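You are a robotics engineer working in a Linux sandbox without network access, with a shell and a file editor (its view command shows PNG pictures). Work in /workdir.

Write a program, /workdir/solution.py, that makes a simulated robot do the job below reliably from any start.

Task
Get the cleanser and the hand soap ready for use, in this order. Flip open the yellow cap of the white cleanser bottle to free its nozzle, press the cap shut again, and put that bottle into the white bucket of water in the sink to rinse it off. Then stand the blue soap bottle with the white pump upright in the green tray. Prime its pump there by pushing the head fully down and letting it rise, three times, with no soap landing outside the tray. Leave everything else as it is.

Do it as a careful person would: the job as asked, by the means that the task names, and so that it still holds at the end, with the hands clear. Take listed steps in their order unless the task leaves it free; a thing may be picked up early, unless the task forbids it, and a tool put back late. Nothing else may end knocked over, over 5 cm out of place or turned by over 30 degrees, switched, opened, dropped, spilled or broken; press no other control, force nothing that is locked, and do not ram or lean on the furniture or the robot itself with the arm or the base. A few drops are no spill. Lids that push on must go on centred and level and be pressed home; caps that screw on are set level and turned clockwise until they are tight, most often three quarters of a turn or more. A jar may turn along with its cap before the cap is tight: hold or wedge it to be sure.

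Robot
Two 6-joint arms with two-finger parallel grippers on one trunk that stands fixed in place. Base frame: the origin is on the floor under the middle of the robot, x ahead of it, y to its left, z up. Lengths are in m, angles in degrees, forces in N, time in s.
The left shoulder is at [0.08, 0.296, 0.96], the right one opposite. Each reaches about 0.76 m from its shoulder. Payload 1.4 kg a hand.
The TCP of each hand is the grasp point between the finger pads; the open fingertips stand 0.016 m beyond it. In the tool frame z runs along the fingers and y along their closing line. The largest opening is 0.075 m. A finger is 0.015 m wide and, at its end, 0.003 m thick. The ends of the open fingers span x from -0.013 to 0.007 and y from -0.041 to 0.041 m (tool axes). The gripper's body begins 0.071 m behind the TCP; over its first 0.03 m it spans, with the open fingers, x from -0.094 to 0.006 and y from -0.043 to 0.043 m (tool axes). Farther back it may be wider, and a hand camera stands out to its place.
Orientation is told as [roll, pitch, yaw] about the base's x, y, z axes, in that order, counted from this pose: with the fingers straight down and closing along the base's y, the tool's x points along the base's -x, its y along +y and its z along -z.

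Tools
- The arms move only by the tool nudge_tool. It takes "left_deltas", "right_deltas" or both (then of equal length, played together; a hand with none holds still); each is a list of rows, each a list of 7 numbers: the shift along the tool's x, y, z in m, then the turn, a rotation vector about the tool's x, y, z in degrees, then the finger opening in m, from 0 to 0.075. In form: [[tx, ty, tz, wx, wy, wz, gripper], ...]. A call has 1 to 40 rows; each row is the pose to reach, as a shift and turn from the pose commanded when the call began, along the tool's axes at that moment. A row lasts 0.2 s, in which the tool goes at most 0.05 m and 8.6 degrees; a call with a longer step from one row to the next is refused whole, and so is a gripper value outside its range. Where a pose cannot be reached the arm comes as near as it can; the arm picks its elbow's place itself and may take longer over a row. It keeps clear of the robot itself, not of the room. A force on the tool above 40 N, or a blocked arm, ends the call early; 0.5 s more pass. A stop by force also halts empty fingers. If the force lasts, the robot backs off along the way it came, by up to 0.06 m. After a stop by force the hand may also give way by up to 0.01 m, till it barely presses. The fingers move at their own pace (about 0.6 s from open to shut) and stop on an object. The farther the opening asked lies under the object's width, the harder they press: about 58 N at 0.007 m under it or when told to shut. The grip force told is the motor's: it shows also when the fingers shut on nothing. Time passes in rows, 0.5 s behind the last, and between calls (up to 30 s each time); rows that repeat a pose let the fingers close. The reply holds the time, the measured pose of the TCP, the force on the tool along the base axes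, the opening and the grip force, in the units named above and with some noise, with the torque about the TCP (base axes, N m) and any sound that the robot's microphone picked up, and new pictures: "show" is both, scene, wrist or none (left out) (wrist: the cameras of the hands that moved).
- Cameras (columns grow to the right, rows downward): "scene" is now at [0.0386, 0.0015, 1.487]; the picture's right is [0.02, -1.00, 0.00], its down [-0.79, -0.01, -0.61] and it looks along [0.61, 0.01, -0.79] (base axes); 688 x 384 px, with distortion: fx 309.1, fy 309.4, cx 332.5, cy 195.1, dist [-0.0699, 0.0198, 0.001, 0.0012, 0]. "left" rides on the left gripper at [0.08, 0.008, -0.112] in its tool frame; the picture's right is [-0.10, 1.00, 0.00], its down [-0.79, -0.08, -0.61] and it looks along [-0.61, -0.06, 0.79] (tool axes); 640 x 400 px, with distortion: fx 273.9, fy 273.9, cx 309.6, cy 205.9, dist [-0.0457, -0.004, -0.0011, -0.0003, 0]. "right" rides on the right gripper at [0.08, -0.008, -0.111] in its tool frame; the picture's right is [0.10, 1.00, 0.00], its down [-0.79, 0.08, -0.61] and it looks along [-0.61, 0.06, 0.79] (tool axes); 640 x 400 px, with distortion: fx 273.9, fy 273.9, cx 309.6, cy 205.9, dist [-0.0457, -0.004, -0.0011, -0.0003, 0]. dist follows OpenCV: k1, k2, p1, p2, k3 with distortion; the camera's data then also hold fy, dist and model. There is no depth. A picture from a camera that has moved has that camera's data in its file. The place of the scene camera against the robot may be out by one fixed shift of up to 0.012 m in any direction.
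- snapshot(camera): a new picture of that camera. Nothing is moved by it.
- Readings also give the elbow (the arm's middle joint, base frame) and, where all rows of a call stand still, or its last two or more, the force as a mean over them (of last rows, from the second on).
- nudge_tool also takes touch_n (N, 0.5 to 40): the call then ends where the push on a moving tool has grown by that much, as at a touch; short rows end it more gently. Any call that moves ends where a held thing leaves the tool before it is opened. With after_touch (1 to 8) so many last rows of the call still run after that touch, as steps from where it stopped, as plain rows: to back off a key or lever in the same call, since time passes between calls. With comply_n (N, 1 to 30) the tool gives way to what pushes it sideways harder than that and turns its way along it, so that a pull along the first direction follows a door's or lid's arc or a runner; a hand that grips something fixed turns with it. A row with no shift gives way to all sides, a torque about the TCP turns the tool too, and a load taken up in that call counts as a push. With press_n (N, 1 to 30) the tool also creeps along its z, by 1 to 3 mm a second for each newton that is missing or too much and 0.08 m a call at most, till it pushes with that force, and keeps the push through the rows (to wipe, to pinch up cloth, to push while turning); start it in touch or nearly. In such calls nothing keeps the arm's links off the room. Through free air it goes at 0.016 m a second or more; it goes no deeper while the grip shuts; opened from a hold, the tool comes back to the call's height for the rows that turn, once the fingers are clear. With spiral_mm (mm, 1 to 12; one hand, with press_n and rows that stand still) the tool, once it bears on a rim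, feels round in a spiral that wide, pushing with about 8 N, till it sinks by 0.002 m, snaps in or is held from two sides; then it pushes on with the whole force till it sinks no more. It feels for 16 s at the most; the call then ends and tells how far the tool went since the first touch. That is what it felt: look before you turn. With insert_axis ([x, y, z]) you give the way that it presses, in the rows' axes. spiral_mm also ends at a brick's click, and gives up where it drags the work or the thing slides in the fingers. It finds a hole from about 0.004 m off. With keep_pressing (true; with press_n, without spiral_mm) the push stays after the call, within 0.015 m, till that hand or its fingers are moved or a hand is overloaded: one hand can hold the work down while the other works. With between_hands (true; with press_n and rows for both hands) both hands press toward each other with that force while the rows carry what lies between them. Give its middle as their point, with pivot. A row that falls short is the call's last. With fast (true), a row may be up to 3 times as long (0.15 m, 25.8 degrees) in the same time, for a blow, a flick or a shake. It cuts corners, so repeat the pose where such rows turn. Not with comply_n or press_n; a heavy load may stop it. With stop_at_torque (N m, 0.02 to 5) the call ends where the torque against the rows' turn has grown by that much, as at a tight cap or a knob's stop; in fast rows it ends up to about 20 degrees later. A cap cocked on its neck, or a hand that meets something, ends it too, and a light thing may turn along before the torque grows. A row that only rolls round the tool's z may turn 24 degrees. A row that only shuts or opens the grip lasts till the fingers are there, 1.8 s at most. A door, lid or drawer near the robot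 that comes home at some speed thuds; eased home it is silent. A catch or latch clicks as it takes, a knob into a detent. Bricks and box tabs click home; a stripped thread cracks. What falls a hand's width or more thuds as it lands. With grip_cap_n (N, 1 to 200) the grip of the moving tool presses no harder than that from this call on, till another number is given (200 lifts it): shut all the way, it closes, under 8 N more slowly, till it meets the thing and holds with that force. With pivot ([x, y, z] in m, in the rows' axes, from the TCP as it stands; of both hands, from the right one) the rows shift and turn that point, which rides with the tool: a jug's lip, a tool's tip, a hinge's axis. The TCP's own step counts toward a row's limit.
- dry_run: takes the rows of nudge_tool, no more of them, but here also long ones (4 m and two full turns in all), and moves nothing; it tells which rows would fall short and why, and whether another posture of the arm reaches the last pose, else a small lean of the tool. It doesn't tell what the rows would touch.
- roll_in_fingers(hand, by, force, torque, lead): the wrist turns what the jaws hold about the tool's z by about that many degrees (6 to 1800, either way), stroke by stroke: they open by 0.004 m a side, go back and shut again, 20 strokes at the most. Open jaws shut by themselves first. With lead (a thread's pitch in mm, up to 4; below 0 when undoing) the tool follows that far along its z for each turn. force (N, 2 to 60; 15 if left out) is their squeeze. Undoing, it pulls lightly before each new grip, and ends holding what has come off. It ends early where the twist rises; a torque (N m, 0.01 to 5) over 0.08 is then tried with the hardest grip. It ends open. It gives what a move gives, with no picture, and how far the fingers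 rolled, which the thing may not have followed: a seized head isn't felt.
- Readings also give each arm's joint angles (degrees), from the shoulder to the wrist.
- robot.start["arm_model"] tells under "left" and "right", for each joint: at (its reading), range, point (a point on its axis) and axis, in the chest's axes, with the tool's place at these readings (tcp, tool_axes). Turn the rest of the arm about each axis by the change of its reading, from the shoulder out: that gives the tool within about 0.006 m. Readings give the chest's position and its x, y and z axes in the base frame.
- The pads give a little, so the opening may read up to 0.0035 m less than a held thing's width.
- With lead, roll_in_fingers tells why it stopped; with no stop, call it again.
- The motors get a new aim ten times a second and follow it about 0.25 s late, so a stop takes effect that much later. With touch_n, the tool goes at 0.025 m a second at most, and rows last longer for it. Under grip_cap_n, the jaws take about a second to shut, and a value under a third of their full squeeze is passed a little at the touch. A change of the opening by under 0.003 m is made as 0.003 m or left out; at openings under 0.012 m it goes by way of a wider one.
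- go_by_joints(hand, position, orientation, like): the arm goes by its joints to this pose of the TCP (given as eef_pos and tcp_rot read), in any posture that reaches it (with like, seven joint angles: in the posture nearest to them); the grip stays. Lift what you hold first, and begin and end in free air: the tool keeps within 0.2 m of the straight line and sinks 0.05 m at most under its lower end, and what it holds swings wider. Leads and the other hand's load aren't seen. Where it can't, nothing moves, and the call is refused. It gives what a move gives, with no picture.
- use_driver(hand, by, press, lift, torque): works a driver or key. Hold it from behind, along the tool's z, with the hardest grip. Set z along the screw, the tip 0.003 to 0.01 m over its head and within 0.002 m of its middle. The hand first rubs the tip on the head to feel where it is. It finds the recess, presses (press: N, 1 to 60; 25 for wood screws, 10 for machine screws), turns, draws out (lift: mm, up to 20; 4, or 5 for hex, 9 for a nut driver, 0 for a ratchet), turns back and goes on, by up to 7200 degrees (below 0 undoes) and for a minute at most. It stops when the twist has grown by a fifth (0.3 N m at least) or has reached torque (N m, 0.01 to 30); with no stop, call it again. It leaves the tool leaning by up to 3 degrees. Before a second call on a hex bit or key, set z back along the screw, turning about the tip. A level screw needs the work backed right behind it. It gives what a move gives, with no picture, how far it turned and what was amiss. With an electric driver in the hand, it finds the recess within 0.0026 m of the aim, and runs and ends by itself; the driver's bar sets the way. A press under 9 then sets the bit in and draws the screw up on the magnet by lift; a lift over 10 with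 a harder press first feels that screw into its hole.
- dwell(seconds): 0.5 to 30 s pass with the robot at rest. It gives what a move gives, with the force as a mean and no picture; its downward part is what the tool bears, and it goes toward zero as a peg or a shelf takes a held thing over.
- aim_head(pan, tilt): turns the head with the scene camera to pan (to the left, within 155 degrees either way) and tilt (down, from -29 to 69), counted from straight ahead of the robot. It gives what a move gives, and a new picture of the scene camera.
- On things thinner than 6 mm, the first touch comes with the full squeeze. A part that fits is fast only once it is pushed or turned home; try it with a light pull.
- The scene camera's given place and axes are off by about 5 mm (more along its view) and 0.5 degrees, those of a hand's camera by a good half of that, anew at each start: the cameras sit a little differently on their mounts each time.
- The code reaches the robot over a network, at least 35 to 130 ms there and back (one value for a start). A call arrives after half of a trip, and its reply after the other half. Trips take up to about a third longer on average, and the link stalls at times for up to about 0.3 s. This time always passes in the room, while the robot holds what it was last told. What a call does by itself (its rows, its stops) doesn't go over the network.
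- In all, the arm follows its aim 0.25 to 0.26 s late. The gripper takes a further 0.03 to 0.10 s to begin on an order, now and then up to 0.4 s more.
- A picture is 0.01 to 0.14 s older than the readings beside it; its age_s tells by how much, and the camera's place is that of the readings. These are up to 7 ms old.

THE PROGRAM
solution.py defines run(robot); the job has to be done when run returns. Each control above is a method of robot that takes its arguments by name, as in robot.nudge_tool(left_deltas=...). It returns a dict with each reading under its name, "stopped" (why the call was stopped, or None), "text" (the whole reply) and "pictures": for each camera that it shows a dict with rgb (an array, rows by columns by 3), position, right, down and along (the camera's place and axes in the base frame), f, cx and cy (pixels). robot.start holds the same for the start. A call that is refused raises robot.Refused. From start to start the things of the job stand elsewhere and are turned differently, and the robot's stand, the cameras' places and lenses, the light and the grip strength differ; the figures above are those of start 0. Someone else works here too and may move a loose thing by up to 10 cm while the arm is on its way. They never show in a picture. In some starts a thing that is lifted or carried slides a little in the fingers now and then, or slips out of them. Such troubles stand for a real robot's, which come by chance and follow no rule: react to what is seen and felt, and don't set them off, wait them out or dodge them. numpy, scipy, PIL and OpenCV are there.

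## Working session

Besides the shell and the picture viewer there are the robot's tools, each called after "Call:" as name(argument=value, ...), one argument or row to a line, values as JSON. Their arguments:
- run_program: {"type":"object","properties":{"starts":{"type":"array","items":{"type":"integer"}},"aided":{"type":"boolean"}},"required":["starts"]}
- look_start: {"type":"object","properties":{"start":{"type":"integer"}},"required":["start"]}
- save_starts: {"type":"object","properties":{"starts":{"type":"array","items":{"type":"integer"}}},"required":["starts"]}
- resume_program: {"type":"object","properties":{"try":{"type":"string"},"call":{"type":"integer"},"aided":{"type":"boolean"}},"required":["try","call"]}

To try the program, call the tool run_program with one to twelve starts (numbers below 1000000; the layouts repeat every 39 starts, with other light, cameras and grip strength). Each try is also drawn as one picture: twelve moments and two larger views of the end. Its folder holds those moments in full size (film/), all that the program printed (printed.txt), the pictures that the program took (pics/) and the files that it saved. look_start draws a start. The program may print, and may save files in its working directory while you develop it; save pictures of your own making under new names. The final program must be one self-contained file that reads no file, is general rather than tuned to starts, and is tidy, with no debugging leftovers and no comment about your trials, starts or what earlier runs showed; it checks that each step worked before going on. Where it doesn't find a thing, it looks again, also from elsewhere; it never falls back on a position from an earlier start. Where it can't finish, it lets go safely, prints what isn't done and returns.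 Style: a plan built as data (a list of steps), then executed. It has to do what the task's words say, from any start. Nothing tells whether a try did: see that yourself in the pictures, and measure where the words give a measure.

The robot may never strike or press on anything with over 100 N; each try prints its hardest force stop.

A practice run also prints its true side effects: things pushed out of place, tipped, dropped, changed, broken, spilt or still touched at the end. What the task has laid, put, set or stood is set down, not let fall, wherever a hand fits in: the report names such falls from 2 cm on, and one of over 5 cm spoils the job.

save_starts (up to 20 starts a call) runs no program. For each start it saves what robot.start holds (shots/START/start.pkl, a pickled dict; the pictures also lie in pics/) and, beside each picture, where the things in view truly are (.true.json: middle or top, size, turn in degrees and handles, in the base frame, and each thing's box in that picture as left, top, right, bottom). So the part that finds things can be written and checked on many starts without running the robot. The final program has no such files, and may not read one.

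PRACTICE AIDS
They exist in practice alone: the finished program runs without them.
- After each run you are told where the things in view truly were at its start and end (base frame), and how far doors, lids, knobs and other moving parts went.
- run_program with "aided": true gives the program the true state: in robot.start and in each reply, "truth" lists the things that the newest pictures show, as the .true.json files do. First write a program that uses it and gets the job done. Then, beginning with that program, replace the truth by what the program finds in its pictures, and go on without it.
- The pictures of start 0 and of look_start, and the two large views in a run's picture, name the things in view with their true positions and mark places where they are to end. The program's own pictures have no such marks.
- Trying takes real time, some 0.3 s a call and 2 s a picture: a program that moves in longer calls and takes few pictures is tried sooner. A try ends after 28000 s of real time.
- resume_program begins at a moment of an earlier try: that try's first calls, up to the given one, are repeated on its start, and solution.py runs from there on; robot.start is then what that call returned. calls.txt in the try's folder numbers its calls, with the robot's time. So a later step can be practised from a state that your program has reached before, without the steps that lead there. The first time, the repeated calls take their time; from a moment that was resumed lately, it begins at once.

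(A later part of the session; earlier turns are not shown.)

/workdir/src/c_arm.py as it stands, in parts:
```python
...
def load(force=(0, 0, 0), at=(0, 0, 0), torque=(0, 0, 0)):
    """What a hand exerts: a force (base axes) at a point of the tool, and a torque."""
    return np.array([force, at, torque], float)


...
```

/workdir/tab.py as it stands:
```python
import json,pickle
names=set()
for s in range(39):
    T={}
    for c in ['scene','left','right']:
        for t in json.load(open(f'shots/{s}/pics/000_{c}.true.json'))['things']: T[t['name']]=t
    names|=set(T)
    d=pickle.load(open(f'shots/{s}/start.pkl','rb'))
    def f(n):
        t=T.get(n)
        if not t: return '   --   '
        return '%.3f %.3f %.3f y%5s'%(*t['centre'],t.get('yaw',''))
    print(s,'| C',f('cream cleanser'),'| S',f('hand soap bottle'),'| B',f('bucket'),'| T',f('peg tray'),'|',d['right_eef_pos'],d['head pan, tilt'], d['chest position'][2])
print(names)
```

```bash
cd /workdir && ls . src dev runs && cat src/a_geom.py src/c_arm.py && cat build.sh dev/proxy.py
```

```text
.:
__pycache__
build.sh
dev
pics
runs
shots
solution.py
src
start0
tab.py
tab2.py

dev:
__pycache__
cam.py
crop.py
e1.py
e2.py
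kin.py
lib0.py
mont.py
proxy.py
r1.py
r2.py
r3.py
vis0.py

runs:
002_start1
004_start0
005_start13
006_start24
007_start24
008_start24
009_start24
009_start6
010_start1
010_start12
010_start4
010_start6

src:
a_geom.py
c_arm.py
import cv2
import numpy as np
from scipy import ndimage as ndi
from scipy.optimize import least_squares, minimize
from scipy.spatial.transform import Rotation

UP = np.array([0.0, 0.0, 1.0])


class Failed(Exception):
    """A step could not be done."""


# ---------------------------------------------------------------- geometry

def turn(vector):
    """Rotation matrix of a rotation vector in degrees."""
    return cv2.Rodrigues(np.radians(np.asarray(vector, float)))[0]


def turn_vector(matrix):
    return Rotation.from_matrix(matrix[:3, :3]).as_rotvec(degrees=True)


def pose(position=(0, 0, 0), axes=np.eye(3)):
    result = np.eye(4)
    result[:3, :3], result[:3, 3] = axes[:3, :3], position
    return result


def inverse(frame):
    return pose(-frame[:3, :3].T @ frame[:3, 3], frame[:3, :3].T)


def apply(frame, points):
    return np.asarray(points, float) @ frame[:3, :3].T + frame[:3, 3]


def shifted(frame, shift):
    return pose(frame[:3, 3] + shift, frame)


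def turned(frame, vector, about):
    """The frame turned about a point, both given in the base's axes."""
    return pose(about, turn(vector)) @ pose(-np.asarray(about)) @ frame


def blend(a, b, share):
    swing = turn(share * turn_vector(inverse(a) @ b))
    return pose(a[:3, 3] + share * (b[:3, 3] - a[:3, 3]), a[:3, :3] @ swing)


def gap(a, b):
    """Distance (m) and angle (degrees) between two poses."""
    return np.linalg.norm(a[:3, 3] - b[:3, 3]), np.linalg.norm(turn_vector(inverse(a) @ b))


def unit(vector):
    return np.asarray(vector, float) / (np.linalg.norm(vector) + 1e-12)


def wrap(angle, period=360.0):
    return (angle + period / 2) % period - period / 2


def bearing(vector):
    return float(np.degrees(np.arctan2(vector[1], vector[0])))


def toward(angle):
    return np.array([np.cos(np.radians(angle)), np.sin(np.radians(angle)), 0.0])


def swing_between(a, b):
    """The shortest turn (rotation vector) that takes direction a to direction b."""
    across = np.cross(unit(a), unit(b))
    return unit(across) * np.degrees(np.arctan2(np.linalg.norm(across), unit(a) @ unit(b)))


# -------------------------------------------------------------- kinematics

FINGERS_DOWN = np.diag([-1.0, 1.0, -1.0])
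FINGERS_AHEAD = np.array([[0.0, 0, 1], [0, 1, 0], [-1, 0, 0]])
ARM_BASE = {"left": np.array([0.06, 0.30, 0.96]), "right": np.array([0.06, -0.30, 0.96])}
SHOULDER_OUT, UPPER_ARM, FOREARM, WRIST_LINK = 0.02, 0.264, 0.2522, 0.074
WRIST_TO_TCP = np.array([0.044, 0.0, 0.1662])
# Joints: swivel, upper arm's dip, elbow's bend, wrist's pitch, yaw and roll.
JOINT_LOW = np.array([-140.0, -178, 0, -88, -88, -118])
JOINT_HIGH = np.array([140.0, 28, 161, 88, 88, 118])
JOINT_STIFFNESS = np.array([80.0, 80, 80, 10, 10, 10])        # N m / rad
JOINT_FRICTION = np.array([0.25, 0.45, 0.45, 0.5, 0.4, 0.45])  # lag in degrees


def aimed(heading, dip, roll=0.0):
    """Tool axes with the fingers along a heading, dipped below the level, camera underneath."""
    return turn([0, 0, heading]) @ turn([0, dip, 0]) @ FINGERS_AHEAD @ turn([0, 0, roll])


def chain(side, joints):
    """The tool's pose, and a point on and the direction of each joint's axis."""
    links = ((UP, SHOULDER_OUT), ([0, 1, 0], UPPER_ARM), ([0, 1, 0], FOREARM),
             ([0, 1, 0], WRIST_LINK), (UP, 0.0), ([1, 0, 0], 0.0))
    place, axes, points, directions = ARM_BASE[side], np.eye(3), [], []
    for angle, (axis, length) in zip(joints, links):
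        points.append(place)
        directions.append(axes @ axis)
        axes = axes @ turn(np.multiply(axis, angle))
        place = place + axes[:, 0] * length
    axes = axes @ FINGERS_AHEAD
    return pose(place + axes @ WRIST_TO_TCP, axes), np.array(points), np.array(directions)


def joints_for(side, tool):
    """Joint angles of a tool pose; beyond the arm's reach the elbow's bend is negative."""
    wrist = apply(tool, -WRIST_TO_TCP) - ARM_BASE[side]
    swivel = bearing(wrist)
    m = turn([0, 0, -swivel]) @ tool[:3, :3] @ FINGERS_AHEAD.T
    dip, yaw = np.arctan2(-m[2, 0], m[0, 0]), np.arcsin(np.clip(m[1, 0], -1, 1))
    roll = np.arctan2(-m[1, 2], m[1, 1])
    out = np.hypot(*wrist[:2]) - SHOULDER_OUT - WRIST_LINK * np.cos(dip)
    down = -wrist[2] - WRIST_LINK * np.sin(dip)
    cosine = (out ** 2 + down ** 2 - UPPER_ARM ** 2 - FOREARM ** 2) / (2 * UPPER_ARM * FOREARM)
    bend = np.arccos(max(cosine, -1.0)) if cosine <= 1 else -np.arccosh(cosine)
    upper = np.arctan2(down, out) - np.arctan2(FOREARM * np.sin(bend), UPPER_ARM + FOREARM * np.cos(bend))
    return np.r_[swivel, np.degrees([upper, bend, dip - upper - bend, yaw, roll])]


def joint_margin(side, tool):
    """Degrees left to the nearest joint limit at a tool pose."""
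    joints = joints_for(side, tool)
    return min((joints - JOINT_LOW).min(), (JOINT_HIGH - joints).min())


def give(side, joints, force, at=(0, 0, 0), torque=(0, 0, 0)):
    """How far each soft joint yields while the hand exerts a force at a point of the tool."""
    tool, points, directions = chain(side, joints)
    moments = np.cross(apply(tool, at) - points, force) + torque
    return np.degrees((moments * directions).sum(1) / JOINT_STIFFNESS)


# ------------------------------------------------------------------ motion

OPEN = 0.075
FINGERTIP = np.array([0.0055, 0.0, 0.016])


def load(force=(0, 0, 0), at=(0, 0, 0), torque=(0, 0, 0)):
    """What a hand exerts: a force (base axes) at a point of the tool, and a torque."""
    return np.array([force, at, torque], float)


class Arm:
    """One arm. The command runs ahead of the goal by the joints' give and friction."""

    def __init__(self, rig, side):
        self.rig, self.side = rig, side
        self.opening = OPEN
        self.load = load()
        self.rest()

    def reading(self, name):
        return np.array(self.rig.state[f"{self.side}_{name}"], float)

    @property
    def pose(self):
        axes = Rotation.from_euler("xyz", self.reading("tcp_rot"), degrees=True).as_matrix()
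        return pose(self.reading("eef_pos"), axes @ FINGERS_DOWN)

    @property
    def width(self):
        return float(self.reading("grip_width"))

    def rest(self):
        """Take the measured pose as goal and command."""
        self.goal = self.command = self.pose
        self.load, self.bias, self.lag = load(), np.zeros(6), np.zeros(6)

    def command_for(self, joints, exerted):
        joints = joints + give(self.side, joints, *exerted) + self.bias + self.lag
        return chain(self.side, np.clip(joints, JOINT_LOW, JOINT_HIGH))[0]

    def route(self, *targets, exert=None, speed=0.12, by_joints=False, rows=1):
        """Commands that lead smoothly through the targets while the load changes to `exert`."""
        knots = [self.goal, *(targets or [self.goal])]
        exert = self.load if exert is None else exert
        ends = [joints_for(self.side, knot) for knot in knots]
        lengths = [max(d, a * 0.004, 1e-6) for d, a in map(gap, knots, knots[1:])]
        marks = np.r_[0, np.cumsum(lengths)]
        travel = marks[-1] + 0.004 * np.linalg.norm(exert[0] - self.load[0])
        count = max(rows, int(np.ceil(travel / (0.2 * speed))))
        commands, before = [], ends[0]
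        for share in (1 - np.cos(np.pi * np.arange(1, count + 1) / count)) / 2:
            leg = min(np.searchsorted(marks, share * marks[-1]), len(lengths)) - 1
            part = (share * marks[-1] - marks[leg]) / lengths[leg]
            if by_joints:
                joints = ends[leg] + part * (ends[leg + 1] - ends[leg])
            else:
                joints = joints_for(self.side, blend(knots[leg], knots[leg + 1], part))
            self.lag = np.clip(self.lag + 3 * (joints - before), -JOINT_FRICTION, JOINT_FRICTION)
            yielded = (1 - share) * give(self.side, joints, *self.load) + share * give(self.side, joints, *exert)
            aim = np.clip(joints + yielded + self.bias + self.lag, JOINT_LOW, JOINT_HIGH)
            commands.append(chain(self.side, aim)[0])
            before = joints
        self.goal, self.load = knots[-1], exert
        return commands

    def move(self, *targets, **how):
        return self.rig.play({self: self.route(*targets, **how)})

    def settle(self, within=0.0012, tries=5):
        """Correct the command until the hand has come to its goal."""
        for _ in range(tries):
            distance, angle = gap(self.pose, self.goal)
            if distance < within and angle < 700 * within:
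                break
            miss = np.clip(joints_for(self.side, self.goal) - joints_for(self.side, self.pose), -4, 4)
            self.bias += 0.8 * miss
            self.lag = np.clip(self.lag + miss, -JOINT_FRICTION, JOINT_FRICTION)
            self.move()

    def grip(self, opening, force=200):
        self.opening = opening
        self.rig.play({self: [self.command] * 2}, grip_cap_n=force)
        return self.width

    def park(self, target):
        """Go to a pose in free air by the joints; the command is then known exactly."""
        angles = Rotation.from_matrix(target[:3, :3] @ FINGERS_DOWN).as_euler("xyz", degrees=True)
        self.rig.call("go_by_joints", hand=self.side, position=target[:3, 3].tolist(), orientation=angles.tolist())
        self.rest()
        self.goal = self.command = target

    def strain(self):
        """Degrees by which each joint trails its command."""
        return joints_for(self.side, self.command) - joints_for(self.side, self.pose)


class Rig:
    """The robot with its newest readings."""

    def __init__(self, robot):
        self.robot, self.state = robot, robot.start
        self.left, self.right = Arm(self, "left"), Arm(self, "right")

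    def call(self, name, **arguments):
        self.state = getattr(self.robot, name)(**arguments)
        return self.state

    def play(self, routes, **options):
        """Run the commands of one or both arms; tells why it stopped early, or None."""
        count = max(map(len, routes.values()))
        routes = {arm: [arm.command] + r + r[-1:] * (count - len(r)) for arm, r in routes.items()}
        rows = {arm: [] for arm in routes}
        for k in range(count):
            steps = [gap(r[k], r[k + 1]) for r in routes.values()]
            parts = 1 + int(max(max(d / 0.045, a / 7.0) for d, a in steps))
            for arm, r in routes.items():
                rows[arm] += [blend(r[k], r[k + 1], (i + 1) / parts) for i in range(parts)]
        for first in range(0, max(map(len, rows.values())), 40):
            deltas = {}
            for arm, commands in rows.items():
                steps = [inverse(arm.command) @ c for c in commands[first:first + 40]]
                deltas[f"{arm.side}_deltas"] = [np.r_[s[:3, 3], turn_vector(s), arm.opening].tolist() for s in steps]
            stopped = self.call("nudge_tool", **deltas, **options)["stopped"]
            for arm, commands in rows.items():
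                arm.command = commands[first:first + 40][-1]
                if stopped:
                    arm.rest()
            if stopped:
                return stopped
        return None

#!/bin/bash
cd /workdir; cat src/*.py "$@" dev/proxy.py > solution.py; python3 -m py_compile solution.py

import pickle as _pk, traceback as _tb, sys as _sys
np.set_printoptions(precision=4,suppress=True,linewidth=200)
class Proxy:
    def __init__(s,robot):
        s._r=robot; s.start=robot.start; s.Refused=robot.Refused; s.log=[]; s.calls=[]; s.last=robot.start; s.T={}; s.n=0; s.tag=''
        for t in robot.start.get('truth') or []: s.T[t['name']]={**s.T.get(t['name'],{}),**t}
    def __getattr__(s,name):
        def f(**kw):
            r=getattr(s._r,name)(**kw); s.n+=1
            if 'time_s' in r:
                s.last={k:v for k,v in r.items() if k!='pictures'}; s.calls.append((s.n,name,kw,s.last))
                if r['stopped']: print('  !!',s.n,r['stopped'][:170])
                for k in r:
                    if 'sound' in k or 'heard' in k: print('  ~~',s.n,k,r[k])
            for t in r.get('truth') or []: s.T[t['name']]={**s.T.get(t['name'],{}),**t}
            for c,p in (r.get('pictures') or {}).items(): s.log.append(dict(tag=f'{s.n} {s.tag}',n=s.n,cam=c,pic=p,truth=r.get('truth'),state={k:v for k,v in s.last.items() if k!='pictures'}))
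            return r
        return f
    def tell(s,*a):
        l=s.T.get('cream cleanser flip lid');c=s.T.get('cream cleanser')
        if l: print('  T',s.n,'lid',l['centre'],l['now'],'body',c['centre'],c['yaw'],c['tilt'],*a)
def run(robot):
    global PX
    PX=Proxy(robot)
    try: main(PX)
    except Exception: _tb.print_exc(file=_sys.stdout)
    finally:
        _pk.dump(PX.log,open('log.pkl','wb')); _pk.dump(PX.calls,open('calls.pkl','wb'))
```

```bash
cd /workdir && cat dev/cam.py dev/vis0.py dev/e1.py dev/e2.py dev/r3.py dev/crop.py dev/mont.py; nproc; free -g
```

```text
import numpy as np, cv2
class Cam:
    def __init__(s,p):
        s.rgb=p.get('rgb'); s.pos=np.array(p['position'],float); s.R=np.array([p['right'],p['down'],p['along']],float).T
        s.K=np.array([[p['f'],0,p['cx']],[0,p.get('fy',p['f']),p['cy']],[0,0,1]],float); s.d=np.array(p.get('dist',np.zeros(5)),float)
    def proj(s,P):
        Q=(np.atleast_2d(P)-s.pos)@s.R
        return cv2.projectPoints(Q.reshape(-1,1,3),np.zeros(3),np.zeros(3),s.K,s.d)[0].reshape(-1,2)
    def ray(s,uv):
        n=cv2.undistortPoints(np.array(uv,float).reshape(-1,1,2),s.K,s.d).reshape(-1,2)
        return np.c_[n,np.ones(len(n))]@s.R.T
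    def atz(s,uv,z):
        r=s.ray(uv); return s.pos+r*((z-s.pos[2])/r[:,2])[:,None]
    def plane(s,o,eu,ev,n,m):
        U,V=np.meshgrid(np.arange(n),np.arange(m)); P=np.array(o)+U.reshape(-1,1)*np.array(eu)+V.reshape(-1,1)*np.array(ev)
        uv=s.proj(P).reshape(m,n,2).astype(np.float32)
        return cv2.remap(s.rgb,uv[...,0],uv[...,1],cv2.INTER_CUBIC)
import numpy as np, cv2
from scipy import ndimage as ndi
from scipy.optimize import least_squares
from cam import Cam
from kin import rv
def balance(rgb):
    f=rgb.astype(np.float32); v=f.mean(2); m=(v>np.percentile(v,50))&(f.max(2)<250)
    g=np.median(f[m]/v[m][:,None],0); return f/g
def yellow(f):
    c=np.minimum(f[...,0],f[...,1])-f[...,2]
    s=cv2.GaussianBlur(f,(0,0),0.8); cs=np.minimum(s[...,0],s[...,1])-s[...,2]
    return c,(cs>0.3*s.max(2)+4)&(s[...,0]>0.9*s[...,1])
def frame(a):
    a=a/np.linalg.norm(a); u=np.cross([0,1,0] if abs(a[1])<.9 else [1,0,0],a);u/=np.linalg.norm(u); return np.array([u,np.cross(a,u),a]).T
def edge(c,m,n=72):
    cy,cx=ndi.center_of_mass(m); r=np.arange(0,2.2*np.sqrt(m.sum()/np.pi)+6,0.25); out=[]
    for t in np.arange(n)*2*np.pi/n:
        xy=[cy+r*np.sin(t),cx+r*np.cos(t)]
        mm=ndi.map_coordinates(m.astype(np.float32),xy,order=1)>.5
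        if not mm.any(): continue
        k=np.flatnonzero(mm)[-1]; v=ndi.map_coordinates(c,xy,order=1)
        a=max(k-12,0); hi=v[a:max(k-4,1)].mean(); lo=v[k+10:k+18].mean() if k+12<len(r) else 0
        if hi-lo<8: continue
        w=np.clip((v[a:k+12]-lo)/(hi-lo),0,1); e=r[a]+np.clip((w-.25)*2,0,1).sum()*.25-.125
        out.append([cx+e*np.cos(t),cy+e*np.sin(t)])
    return np.array(out)
TH=np.arange(48)*2*np.pi/48; D=np.arange(360)*2*np.pi/360; DN=np.c_[np.cos(D),np.sin(D)]
def capm(r,h): return np.vstack([np.c_[r*np.cos(TH),r*np.sin(TH),0*TH+z] for z in(0,-h)])
def fit_cap(pic,guess,axis=(0,0,1),r=0.019,h=0.023,freeh=False,sig=5):
    cam=Cam(pic); f=balance(cam.rgb); c,m=yellow(f)
    lab,n=ndi.label(ndi.binary_closing(m,iterations=2)); uv=cam.proj(np.array(guess)-0.012*np.array(axis))[0]
    dist=np.linalg.norm(np.array(guess)-cam.pos); A=(cam.K[0,0]/dist)**2*0.04*0.03
    best=None
    for i in range(1,n+1):
        b=lab==i; a=b.sum()
        if a<A*.25: continue
        cy,cx=ndi.center_of_mass(b); s=np.hypot(cx-uv[0],cy-uv[1])/np.sqrt(A)+abs(np.log(a/A))
        if best is None or s<best[0]: best=(s,b,(cx,cy))
    b=ndi.binary_fill_holes(best[1]); E=edge(c,b); En=cam.ray(E)@cam.R; En=En[:,:2]*cam.K[0,0]
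    F=frame(np.array(axis,float)); ray=cam.ray(best[2])[0]; p0=cam.pos+ray/np.linalg.norm(ray)*dist+0.012*F[:,2]
    def res(x):
        Q=(x[:3]/1000+p0+capm(r,h+x[5]/1000)@(F@rv([x[3],x[4],0])).T-cam.pos)@cam.R; q=Q[:,:2]/Q[:,2:]*cam.K[0,0]
        sd=(En@DN.T-(q@DN.T).max(0)).max(1)
        return np.r_[sd,x[3]/sig,x[4]/sig,x[5]*(0.01 if freeh else 30)]
    s=least_squares(res,np.zeros(6),loss='soft_l1',f_scale=0.5)
    return dict(p=p0+s.x[:3]/1000,a=(F@rv([s.x[3],s.x[4],0]))[:,2],h=h+s.x[5]/1000,res=np.median(np.abs(s.fun[:-3])),E=E,cam=cam)
import sys; sys.path.insert(0,'/workdir/dev')
from vis0 import fit_cap
def main(robot):
    rig=Rig(robot); a=rig.right
    a.move(shifted(a.pose,[0,0,1.06-a.pose[2,3]]))
    a.park(pose([0.4,-0.3,1.1],aimed(0,30)))
    c=np.array(robot.T['cream cleanser flip lid']['centre'])+[0,0,.005]; yaw=robot.T['cream cleanser']['yaw']
    def snap(): return robot.snapshot(camera='right')['pictures']['right']
    def tell(*x): snap(); robot.tell('err',((a.pose-a.goal)[:3,3]*1000).round(1),'strain',a.strain().round(1),a.width,*x)
    def cap():
        f=fit_cap(snap(),c,r=.0195,sig=1); print(f['p'],f['a']); return f['p']
    if abs(yaw)>60:
        R=aimed(-3,15)
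        a.move(pose(c+[-0.05,0,0.03],R)); t=cap()
        a.move(pose(t+[-.006,0,0.002],R)); a.settle(); t=cap()
        G=pose(t+[0,0,-.006]-R@[.006,0,.002],R); a.move(G); a.settle(.0007); tell()
        a.grip(0); tell()
        hinge=t+toward(-3)*.02+[0,0,-.008]
        for f in (3,5,7,8.5):
            a.move(exert=load([0,0,f])); tell(f)
        for ang in (5,10,15):
            a.move(turned(G,R[:,1]*ang,hinge),speed=.05); tell(ang)
        a.move(exert=load()); tell()
    else:
        R=aimed(yaw,12)
        a.move(pose(c+[-0.05,0,0.03],R)); t=cap()
        a.move(pose(t+[-.006,0,0.002],R)); a.settle(); t=cap()
        tab=toward(yaw-90); ax=np.cross(tab,UP)
        G=turned(pose(t+[0,0,-.008]+.002*tab-R@[.006,0,.0],R),-6*ax,t+[0,0,-.008]); a.move(G); a.settle(.0007); tell()
        a.grip(0); tell()
        hinge=t-tab*.02+[0,0,-.008]
        for ang in (6,12,18,24,32,45,60,80,100,120):
            a.move(turned(G,ax*ang,hinge),speed=.05); tell(ang)
            if robot.T['cream cleanser']['tilt']>8: a.move(G);break
    a.grip(OPEN); tell()
    a.move(shifted(a.goal,[-0.05,0,0.0])); tell()
def main(robot):
    rig=Rig(robot); a=rig.right
    a.move(shifted(a.pose,[0,0,1.06-a.pose[2,3]]))
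    a.park(pose([0.3,-0.45,1.1],aimed(0,50)))
    robot.aim_head(pan=-12,tilt=48)
    c=np.array(robot.T['cream cleanser flip lid']['centre'])+[0,0,.005]
    rng=np.random.default_rng(1); n=0
    while n<22:
        R=aimed(rng.uniform(-30,55),rng.uniform(15,65),rng.uniform(-50,50) if n%2 else 0)
        v=np.array([rng.uniform(-.02,.06),rng.uniform(-.06,.06),rng.uniform(.03,.2)])
        T=pose(c-R@v,R); cam=apply(T,[.08,0,-.112])
        if joint_margin('right',T)<12 or T[2,3]<1.075 or cam[2]<1.04: continue
        a.move(T,speed=.15); robot.snapshot(camera='right'); n+=1
import sys; sys.path.insert(0,'src')
from a_geom import *
np.set_printoptions(precision=3,suppress=True,linewidth=200)
def hand(w):
    S=[]
    for s in(-1,1):
        y=s*(w/2)
        S+=[(0,y,.01,.006),(-.006,y+s*.003,-.01,.012),(-.008,y+s*.017,-.045,.017),(-.04,y+s*.017,-.045,.017),(-.078,y+s*.017,-.05,.017),(-.008,s*.03,-.068,.015),(-.08,s*.03,-.068,.015)]
    S+=[(-.045,0,z,.03) for z in(-.09,-.12,-.15,-.18)]+[(x,0,-.112,.007) for x in(0,.02,.04,.06)]+[(.081,0,-.112,.018)]
    return np.array(S)
def rbox(p,hx,hy,r):
    q=np.abs(p)-[hx-r,hy-r]; return np.linalg.norm(np.maximum(q,0),axis=-1)+np.minimum(q.max(-1),0)-r
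def bucket(P,c,yaw):
    q=(P-[c[0],c[1],0])@turn([0,0,yaw]); t=np.clip((q[...,2]-.625)/.255,0,1)
    d=rbox(q[...,:2],.172,.118,.085)+(1-t)*.028
    return np.hypot(np.maximum(np.abs(d-.01)-.01,0),np.maximum(q[...,2]-.89,0)),d
def sink(P,o):
    d=-rbox(P[...,:2]-o-[.635,.06],.195,.3,.03)
    return np.hypot(np.maximum(d,0),np.maximum(P[...,2]-.925,0))
H=hand(0.06)
def score(h,x,c,yaw,o,gh):
    fx,fy,hd,dip=x
    foot=np.array([c[0]+fx,c[1]+fy,.627]); T=pose(foot+[0,0,gh],aimed(hd,dip))
    q=joints_for(h,T); m=min(joint_margin(h,T)-3,q[2]-12)
    if m<0: return -1+m/100,0,0,q
    _,P,_=chain(h,q)
    S=np.vstack([apply(T,H[:,:3]),P[3],(P[3]*3+P[2])/4,(P[3]+P[2])/2]);r=np.r_[H[:,3],.042,.035,.035]
    cl=min((bucket(S,c,yaw)[0]-r).min(),(sink(S,o)-r).min())
    fc=-bucket(foot+np.array([toward(hd)*.02,-toward(hd)*.02]),c,yaw)[1].max()-.022
    return min(cl,fc),cl,fc,q
if __name__=='__main__':
  rng=np.random.default_rng(0)
  for c,yaw,o in [((.653,.079),-84,(0,0)),((.653,.029),-84,(0,-.05)),((.753,.079),-84,(.1,0)),((.703,.079),-84,(.05,0)),((.703,.029),-84,(.05,-.05)),((.647,.115),93,(0,0)),((.632,.079),-1,(0,0))]:
    for h in('left','right'):
        f=lambda x:-score(h,x*[.001,.001,1,1],c,yaw,np.array(o),.185)[0]
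        X=rng.uniform([-100,-110,-90,15],[60,110,90,45],(3000,4)); v=np.array([f(x) for x in X])
        r=min((minimize(f,X[i],method='Nelder-Mead',options=dict(maxfev=300),bounds=[(-200,200)]*3+[(15,45)]) for i in np.argsort(v)[:4]),key=lambda r:r.fun)
        print(c,yaw,h,r.x.round(),*[np.round(a,3) for a in score(h,r.x*[.001,.001,1,1],c,yaw,np.array(o),.185)],flush=True)
import sys,glob; sys.path.insert(0,'/workdir/dev')
from mont import *
import numpy as np
# usage: crop.py run cam x0 y0 x1 y1 scale cols idx...
run=sorted(glob.glob(f'/workdir/runs/{sys.argv[1]}*'))[-1]; cam=sys.argv[2]; box=list(map(int,sys.argv[3:7])); sc=float(sys.argv[7]); cols=int(sys.argv[8])
L=[l for l in pickle.load(open(run+'/log.pkl','rb')) if cam in(l['cam'],'all')]
print([(i,l['n']) for i,l in enumerate(L)] if len(sys.argv)<=9 else '')
idx=[int(a) for a in sys.argv[9:]] or range(len(L))
ims=[]
for i in idx:
    im=Image.fromarray((255*(L[i]['pic']['rgb']/255.)**0.7).astype(np.uint8)).rotate(0 if L[i]['cam']=='scene' else 180).crop(box); ims.append(im.resize((int(im.size[0]*sc),int(im.size[1]*sc)),Image.BICUBIC))
mont(ims,'/workdir/pics/a.png',cols,[f"{i}: {L[i]['cam']} {L[i]['tag']}" for i in idx])
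import sys,pickle
from PIL import Image,ImageDraw
def mont(ims,out,cols=3,labels=None):
    w=max(i.size[0] for i in ims);h=max(i.size[1] for i in ims)
    W=Image.new('RGB',(cols*w,((len(ims)+cols-1)//cols)*h))
    for k,i in enumerate(ims):
        W.paste(i,(k%cols*w,k//cols*h)); ImageDraw.Draw(W).text((k%cols*w+3,k//cols*h+3),str(labels[k] if labels else k),fill=(255,0,0))
    W.save(out)
if __name__=='__main__':
    L=pickle.load(open(sys.argv[1]+'/log.pkl','rb'))
    idx=[int(a) for a in sys.argv[2:]] or range(len(L))
    mont([Image.fromarray(L[i]['pic']['rgb']).rotate(0 if L[i]['cam']=='scene' else 180) for i in idx],'pics/a.png',3 if len(idx)>4 else 2,[f"{i} {L[i]['cam']} {L[i]['tag']}" for i in idx])
2
               total        used        free      shared  buff/cache   available
Mem:               3           0           3           0           0           3
Swap:              0           0           0
```

View /workdir/start0/pics/000_scene.png

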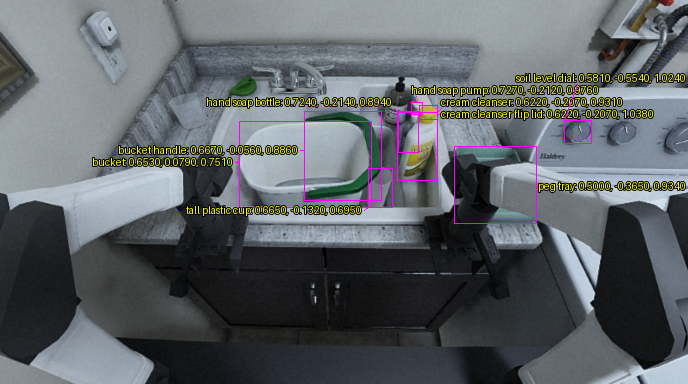

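```bash
cd /workdir && python3 dev/mont.py runs/010_start4 0 1 2 3 4 5 && python3 tab.py | head -45; python3 - <<E
import pickle
L=pickle.load(open('runs/010_start4/log.pkl','rb'))
for t in L[0]['truth']: print(t)
print({k:v for k,v in L[0]['pic'].items() if k!='rgb'})
E
```

```text
0 | C 0.622 -0.207 0.931 y-59.0 | S 0.724 -0.214 0.894 y-161.0 | B 0.653 0.079 0.751 y-84.0 | T 0.500 -0.365 0.934 y  0.0 | [0.3006, -0.2463, 0.8841] [1.0, 52.1] 0.96
1 | C 0.613 -0.207 0.931 y 10.0 | S 0.780 -0.218 0.894 y119.0 | B 0.753 0.079 0.751 y-84.0 | T 0.571 -0.371 0.934 y-179.0 | [0.3064, -0.3001, 0.8848] [2.4, 51.7] 0.9599
2 | C 0.633 -0.205 0.931 y-26.0 | S 0.776 -0.218 0.894 y-86.0 | B 0.653 0.079 0.751 y-84.0 | T 0.546 -0.383 0.934 y-179.0 | [0.2993, -0.2436, 0.8842] [-10.5, 48.9] 0.9599
3 | C 0.542 -0.198 0.931 y174.0 | S 0.643 -0.205 0.894 y136.0 | B 0.653 0.079 0.751 y-84.0 | T 0.488 -0.373 0.934 y -4.0 | [0.2368, -0.4627, 1.0344] [-19.5, 45.6] 0.9599
4 | C 0.544 -0.205 0.931 y -1.0 | S 0.759 -0.211 0.894 y-132.0 | B 0.653 0.079 0.751 y-84.0 | T 0.500 -0.365 0.934 y  0.0 | [0.2999, -0.2443, 0.8842] [-12.0, 47.2] 0.96
5 | C 0.501 -0.201 0.931 y -3.0 | S 0.661 -0.215 0.894 y139.0 | B 0.653 0.079 0.751 y-84.0 | T 0.470 -0.361 0.934 y178.0 | [0.2374, -0.4625, 1.0342] [-16.0, 50.7] 0.96
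6 | C 0.603 -0.205 0.931 y -9.0 | S 0.727 -0.212 0.894 y100.0 | B 0.653 0.079 0.751 y-84.0 | T 0.509 -0.357 0.934 y170.0 | [0.3025, -0.2445, 0.8868] [-9.8, 46.8] 0.96
7 | C 0.631 -0.255 0.931 y-20.0 | S 0.729 -0.257 0.894 y101.0 | B 0.653 0.029 0.751 y-84.0 | T 0.500 -0.415 0.934 y  0.0 | [0.2988, -0.2454, 0.8844] [-27.0, 45.2] 0.9599
8 | C 0.585 -0.263 0.931 y 23.0 | S 0.690 -0.249 0.894 y-13.0 | B 0.653 0.029 0.751 y-84.0 | T 0.544 -0.405 0.934 y174.0 | [0.3, -0.2436, 0.8844] [-13.5, 46.8] 0.9598
9 | C 0.525 -0.254 0.931 y-14.0 | S 0.753 -0.259 0.894 y-79.0 | B 0.653 0.029 0.751 y-84.0 | T 0.462 -0.424 0.934 y174.0 | [0.2987, -0.2443, 0.8851] [-25.1, 45.2] 0.9601
10 | C 0.647 -0.259 0.931 y-139.0 | S 0.756 -0.249 0.894 y172.0 | B 0.703 0.029 0.751 y-84.0 | T 0.505 -0.404 0.934 y171.0 | [0.3074, -0.2998, 0.883] [-3.8, 53.5] 0.9599
11 | C 0.651 -0.220 0.931 y-12.0 | S 0.809 -0.200 0.894 y101.0 | B 0.703 0.079 0.751 y-84.0 | T 0.550 -0.365 0.934 y  0.0 | [0.3063, -0.3008, 0.8845] [-24.4, 42.9] 0.9602
12 | C 0.584 -0.206 0.931 y 34.0 | S 0.745 -0.214 0.894 y132.0 | B 0.653 0.079 0.751 y-84.0 | T 0.567 -0.376 0.934 y -3.0 | [0.2996, -0.2441, 0.8842] [-15.3, 49.9] 0.96
13 | C 0.637 -0.205 0.931 y-158.0 | S 0.776 -0.218 0.894 y-86.0 | B 0.632 0.079 0.751 y -1.0 | T 0.556 -0.360 0.934 y176.0 | [0.2991, -0.2445, 0.8842] [-5.2, 52.2] 0.9601
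14 | C 0.561 -0.211 0.931 y 20.0 | S 0.761 -0.207 0.894 y113.0 | B 0.653 0.079 0.751 y-84.0 | T 0.500 -0.365 0.934 y  0.0 | [0.2994, -0.244, 0.8845] [-16.9, 42.4] 0.96
15 | C 0.588 -0.206 0.931 y 46.0 | S 0.718 -0.219 0.894 y-117.0 | B 0.653 0.079 0.751 y-84.0 | T 0.575 -0.374 0.934 y  2.0 | [0.2999, -0.2457, 0.8843] [-1.9, 52.1] 0.96
16 | C 0.583 -0.217 0.931 y  4.0 | S 0.706 -0.204 0.894 y-158.0 | B 0.653 0.079 0.751 y-84.0 | T 0.500 -0.365 0.934 y  0.0 | [0.2957, -0.2451, 0.8844] [-22.1, 57.1] 0.96
17 | C 0.614 -0.219 0.931 y-11.0 | S 0.759 -0.203 0.894 y -7.0 | B 0.653 0.079 0.751 y-84.0 | T 0.500 -0.365 0.934 y  0.0 | [0.2993, -0.2441, 0.8845] [-3.1, 43.1] 0.9601
18 | C 0.653 -0.248 0.931 y -1.0 | S 0.748 -0.251 0.894 y 99.0 | B 0.703 0.029 0.751 y-84.0 | T 0.494 -0.431 0.934 y-177.0 | [0.299, -0.2443, 0.8842] [-12.2, 47.7] 0.96
19 | C 0.596 -0.248 0.931 y -8.0 | S 0.750 -0.260 0.894 y  6.0 | B 0.703 0.029 0.751 y-84.0 | T 0.550 -0.415 0.934 y  0.0 | [0.3067, -0.3002, 0.8846] [-25.8, 47.0] 0.9598
20 | C 0.668 -0.201 0.931 y  9.0 | S 0.799 -0.209 0.894 y138.0 | B 0.703 0.079 0.751 y-84.0 | T 0.572 -0.362 0.934 y169.0 | [0.3056, -0.3003, 0.8846] [-20.2, 52.8] 0.96
21 | C 0.632 -0.263 0.931 y-155.0 | S 0.755 -0.257 0.894 y-11.0 | B 0.653 0.029 0.751 y-84.0 | T 0.500 -0.415 0.934 y  0.0 | [0.302, -0.2439, 0.8851] [-24.7, 48.4] 0.9602
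22 | C 0.561 -0.211 0.931 y 20.0 | S 0.660 -0.199 0.894 y -6.0 | B 0.647 0.115 0.751 y 93.0 | T 0.500 -0.365 0.934 y  0.0 | [0.2998, -0.2442, 0.8842] [4.0, 40.9] 0.96
23 | C 0.576 -0.246 0.931 y  3.0 | S 0.754 -0.260 0.894 y173.0 | B 0.653 0.029 0.751 y-84.0 | T 0.500 -0.415 0.934 y  0.0 | [0.2996, -0.244, 0.8844] [-7.2, 41.3] 0.96
24 | C 0.591 -0.205 0.931 y-93.0 | S 0.697 -0.204 0.894 y143.0 | B 0.603 0.079 0.751 y-84.0 | T 0.557 -0.378 0.934 y179.0 | [0.2373, -0.4624, 1.0343] [-1.5, 53.7] 0.9599
25 | C 0.600 -0.264 0.931 y 30.0 | S 0.750 -0.257 0.894 y-53.0 | B 0.653 0.029 0.751 y-84.0 | T 0.500 -0.415 0.934 y  0.0 | [0.2996, -0.2466, 0.8845] [-25.5, 50.3] 0.9599
26 | C 0.571 -0.200 0.931 y-173.0 | S 0.737 -0.213 0.894 y-179.0 | B 0.653 0.079 0.751 y-84.0 | T 0.505 -0.386 0.934 y179.0 | [0.2987, -0.2443, 0.8842] [-9.5, 53.3] 0.96
27 | C 0.587 -0.264 0.931 y 17.0 | S 0.699 -0.261 0.894 y-127.0 | B 0.653 0.029 0.751 y-84.0 | T 0.562 -0.429 0.934 y-177.0 | [0.3006, -0.246, 0.8845] [-22.1, 44.6] 0.96
28 | C 0.603 -0.208 0.931 y-158.0 | S 0.711 -0.213 0.894 y-16.0 | B 0.653 0.079 0.751 y-84.0 | T 0.500 -0.365 0.934 y  0.0 | [0.3017, -0.2435, 0.886] [-7.0, 50.6] 0.9601
29 | C 0.540 -0.263 0.931 y173.0 | S 0.657 -0.272 0.894 y-87.0 | B 0.653 0.029 0.751 y-84.0 | T 0.588 -0.417 0.934 y  4.0 | [0.3028, -0.2464, 0.886] [-3.0, 43.8] 0.96
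30 | C 0.580 -0.215 0.931 y-166.0 | S 0.695 -0.225 0.894 y107.0 | B 0.640 0.112 0.751 y 93.0 | T 0.500 -0.365 0.934 y  0.0 | [0.2971, -0.2477, 0.8842] [-3.3, 43.3] 0.9601
31 | C 0.637 -0.213 0.931 y-28.0 | S 0.776 -0.218 0.894 y-86.0 | B 0.653 0.079 0.751 y-84.0 | T 0.501 -0.365 0.934 y  0.0 | [0.3013, -0.2469, 0.8871] [-16.8, 48.7] 0.9601
32 | C 0.530 -0.204 0.931 y167.0 | S 0.740 -0.208 0.894 y-179.0 | B 0.653 0.079 0.751 y-84.0 | T 0.508 -0.352 0.934 y171.0 | [0.2997, -0.2442, 0.8843] [4.0, 52.3] 0.96
33 | C 0.620 -0.207 0.931 y 22.0 | S 0.727 -0.198 0.894 y 96.0 | B 0.653 0.079 0.751 y-84.0 | T 0.500 -0.365 0.934 y  0.0 | [0.2962, -0.245, 0.8838] [5.8, 55.0] 0.9601
34 | C 0.547 -0.258 0.931 y149.0 | S 0.687 -0.270 0.894 y 68.0 | B 0.581 0.023 0.751 y-171.0 | T 0.481 -0.409 0.934 y170.0 | [0.2358, -0.4626, 1.0342] [-32.3, 56.3] 0.9602
35 | C 0.609 -0.208 0.931 y 43.0 | S 0.778 -0.206 0.894 y-15.0 | B 0.653 0.079 0.751 y-84.0 | T 0.502 -0.365 0.934 y -1.0 | [0.3024, -0.2457, 0.8867] [-19.0, 45.2] 0.9601
36 | C 0.607 -0.207 0.931 y 64.0 | S 0.752 -0.208 0.894 y -2.0 | B 0.653 0.079 0.751 y-84.0 | T 0.484 -0.363 0.934 y-13.0 | [0.2365, -0.4625, 1.0341] [3.5, 43.4] 0.9599
37 | C 0.546 -0.207 0.931 y  5.0 | S 0.720 -0.208 0.894 y 14.0 | B 0.653 0.079 0.751 y-84.0 | T 0.587 -0.383 0.934 y  0.0 | [0.2986, -0.2443, 0.8843] [-2.8, 55.4] 0.96
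38 | C 0.610 -0.213 0.931 y 12.0 | S 0.776 -0.218 0.894 y-86.0 | B 0.653 0.079 0.751 y-84.0 | T 0.600 -0.359 0.934 y -2.0 | [0.2998, -0.2442, 0.8844] [-17.1, 50.2] 0.96
{'cream cleanser flip lid', 'outlet reset button', 'bucket handle', 'washer lid', 'bucket', 'tall plastic cup', 'measuring cup', 'peg tray', 'night light', 'cream cleanser', 'soil level dial', 'hand soap pump', 'hand soap bottle', 'outlet test button', 'wash temperature dial'}
{'name': 'cream cleanser flip lid', 'centre': [0.544, -0.205, 1.038], 'handles': [[0.544, -0.227, 1.035]], 'moves': 'turns', 'axis': [-1.0, 0.02, 0.0], 'pivot': [0.544, -0.185, 1.035], 'now': -0.0, 'shut_open': [0.0, 150.0]}
{'name': 'cream cleanser', 'centre': [0.544, -0.205, 0.931], 'size': [0.08, 0.046, 0.205], 'yaw': -1.0, 'tilt': 0, 'foot_top_z': [0.828, 1.033]}
{'name': 'bucket', 'centre': [0.653, 0.079, 0.751], 'size': [0.379, 0.256, 0.258], 'yaw': -84.0, 'tilt': 0, 'foot_top_z': [0.622, 0.88]}
{'name': 'hand soap bottle', 'centre': [0.759, -0.211, 0.894], 'size': [0.04, 0.066, 0.132], 'yaw': -132.0, 'tilt': 0, 'foot_top_z': [0.828, 0.96]}
{'name': 'peg tray', 'top': [0.5, -0.365, 0.918], 'size': [0.194, 0.144], 'yaw': 0.0}
{'name': 'hand soap pump', 'centre': [0.76, -0.208, 0.976], 'handles': [[0.759, -0.211, 0.985]], 'moves': 'slides', 'axis': [0.0, 0.0, -1.0], 'now': -0.0, 'shut_open': [0.0, 0.009]}
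{'name': 'peg tray', 'centre': [0.5, -0.365, 0.934], 'size': [0.2, 0.15, 0.04], 'yaw': 0.0, 'tilt': 0, 'foot_top_z': [0.914, 0.954]}
{'name': 'soil level dial', 'centre': [0.581, -0.554, 1.024], 'handles': [[0.58, -0.554, 1.024]], 'moves': 'turns', 'axis': [0.91, 0.0, -0.42], 'pivot': [0.591, -0.554, 1.019], 'now': 76.0, 'shut_open': [0.0, 114.0]}
{'name': 'wash temperature dial', 'centre': [0.581, -0.662, 1.024], 'handles': [[0.58, -0.662, 1.024]], 'moves': 'turns', 'axis': [0.91, 0.0, -0.42], 'pivot': [0.591, -0.662, 1.019], 'now': 76.0, 'shut_open': [0.0, 114.0]}
{'name': 'washer lid', 'centre': [0.267, -0.811, 0.911], 'handles': [[0.04, -0.811, 0.948]], 'moves': 'turns', 'axis': [0.0, 1.0, 0.0], 'pivot': [0.493, -0.811, 0.912], 'now': -0.0, 'shut_open': [0.0, 103.0]}
{'position': array([ 0.0412, -0.0185,  1.4932]), 'right': array([-0.2083, -0.9781,  0.    ]), 'down': array([-0.7278,  0.155 , -0.668 ]), 'along': array([ 0.6534, -0.1391, -0.7441]), 'f': 330.6, 'cx': 332.5, 'cy': 195.1, 'fy': 330.9, 'dist': array([-0.0699,  0.0198,  0.001 ,  0.0012,  0.    ]), 'model': 'radial', 'age_s': 0.043}
```

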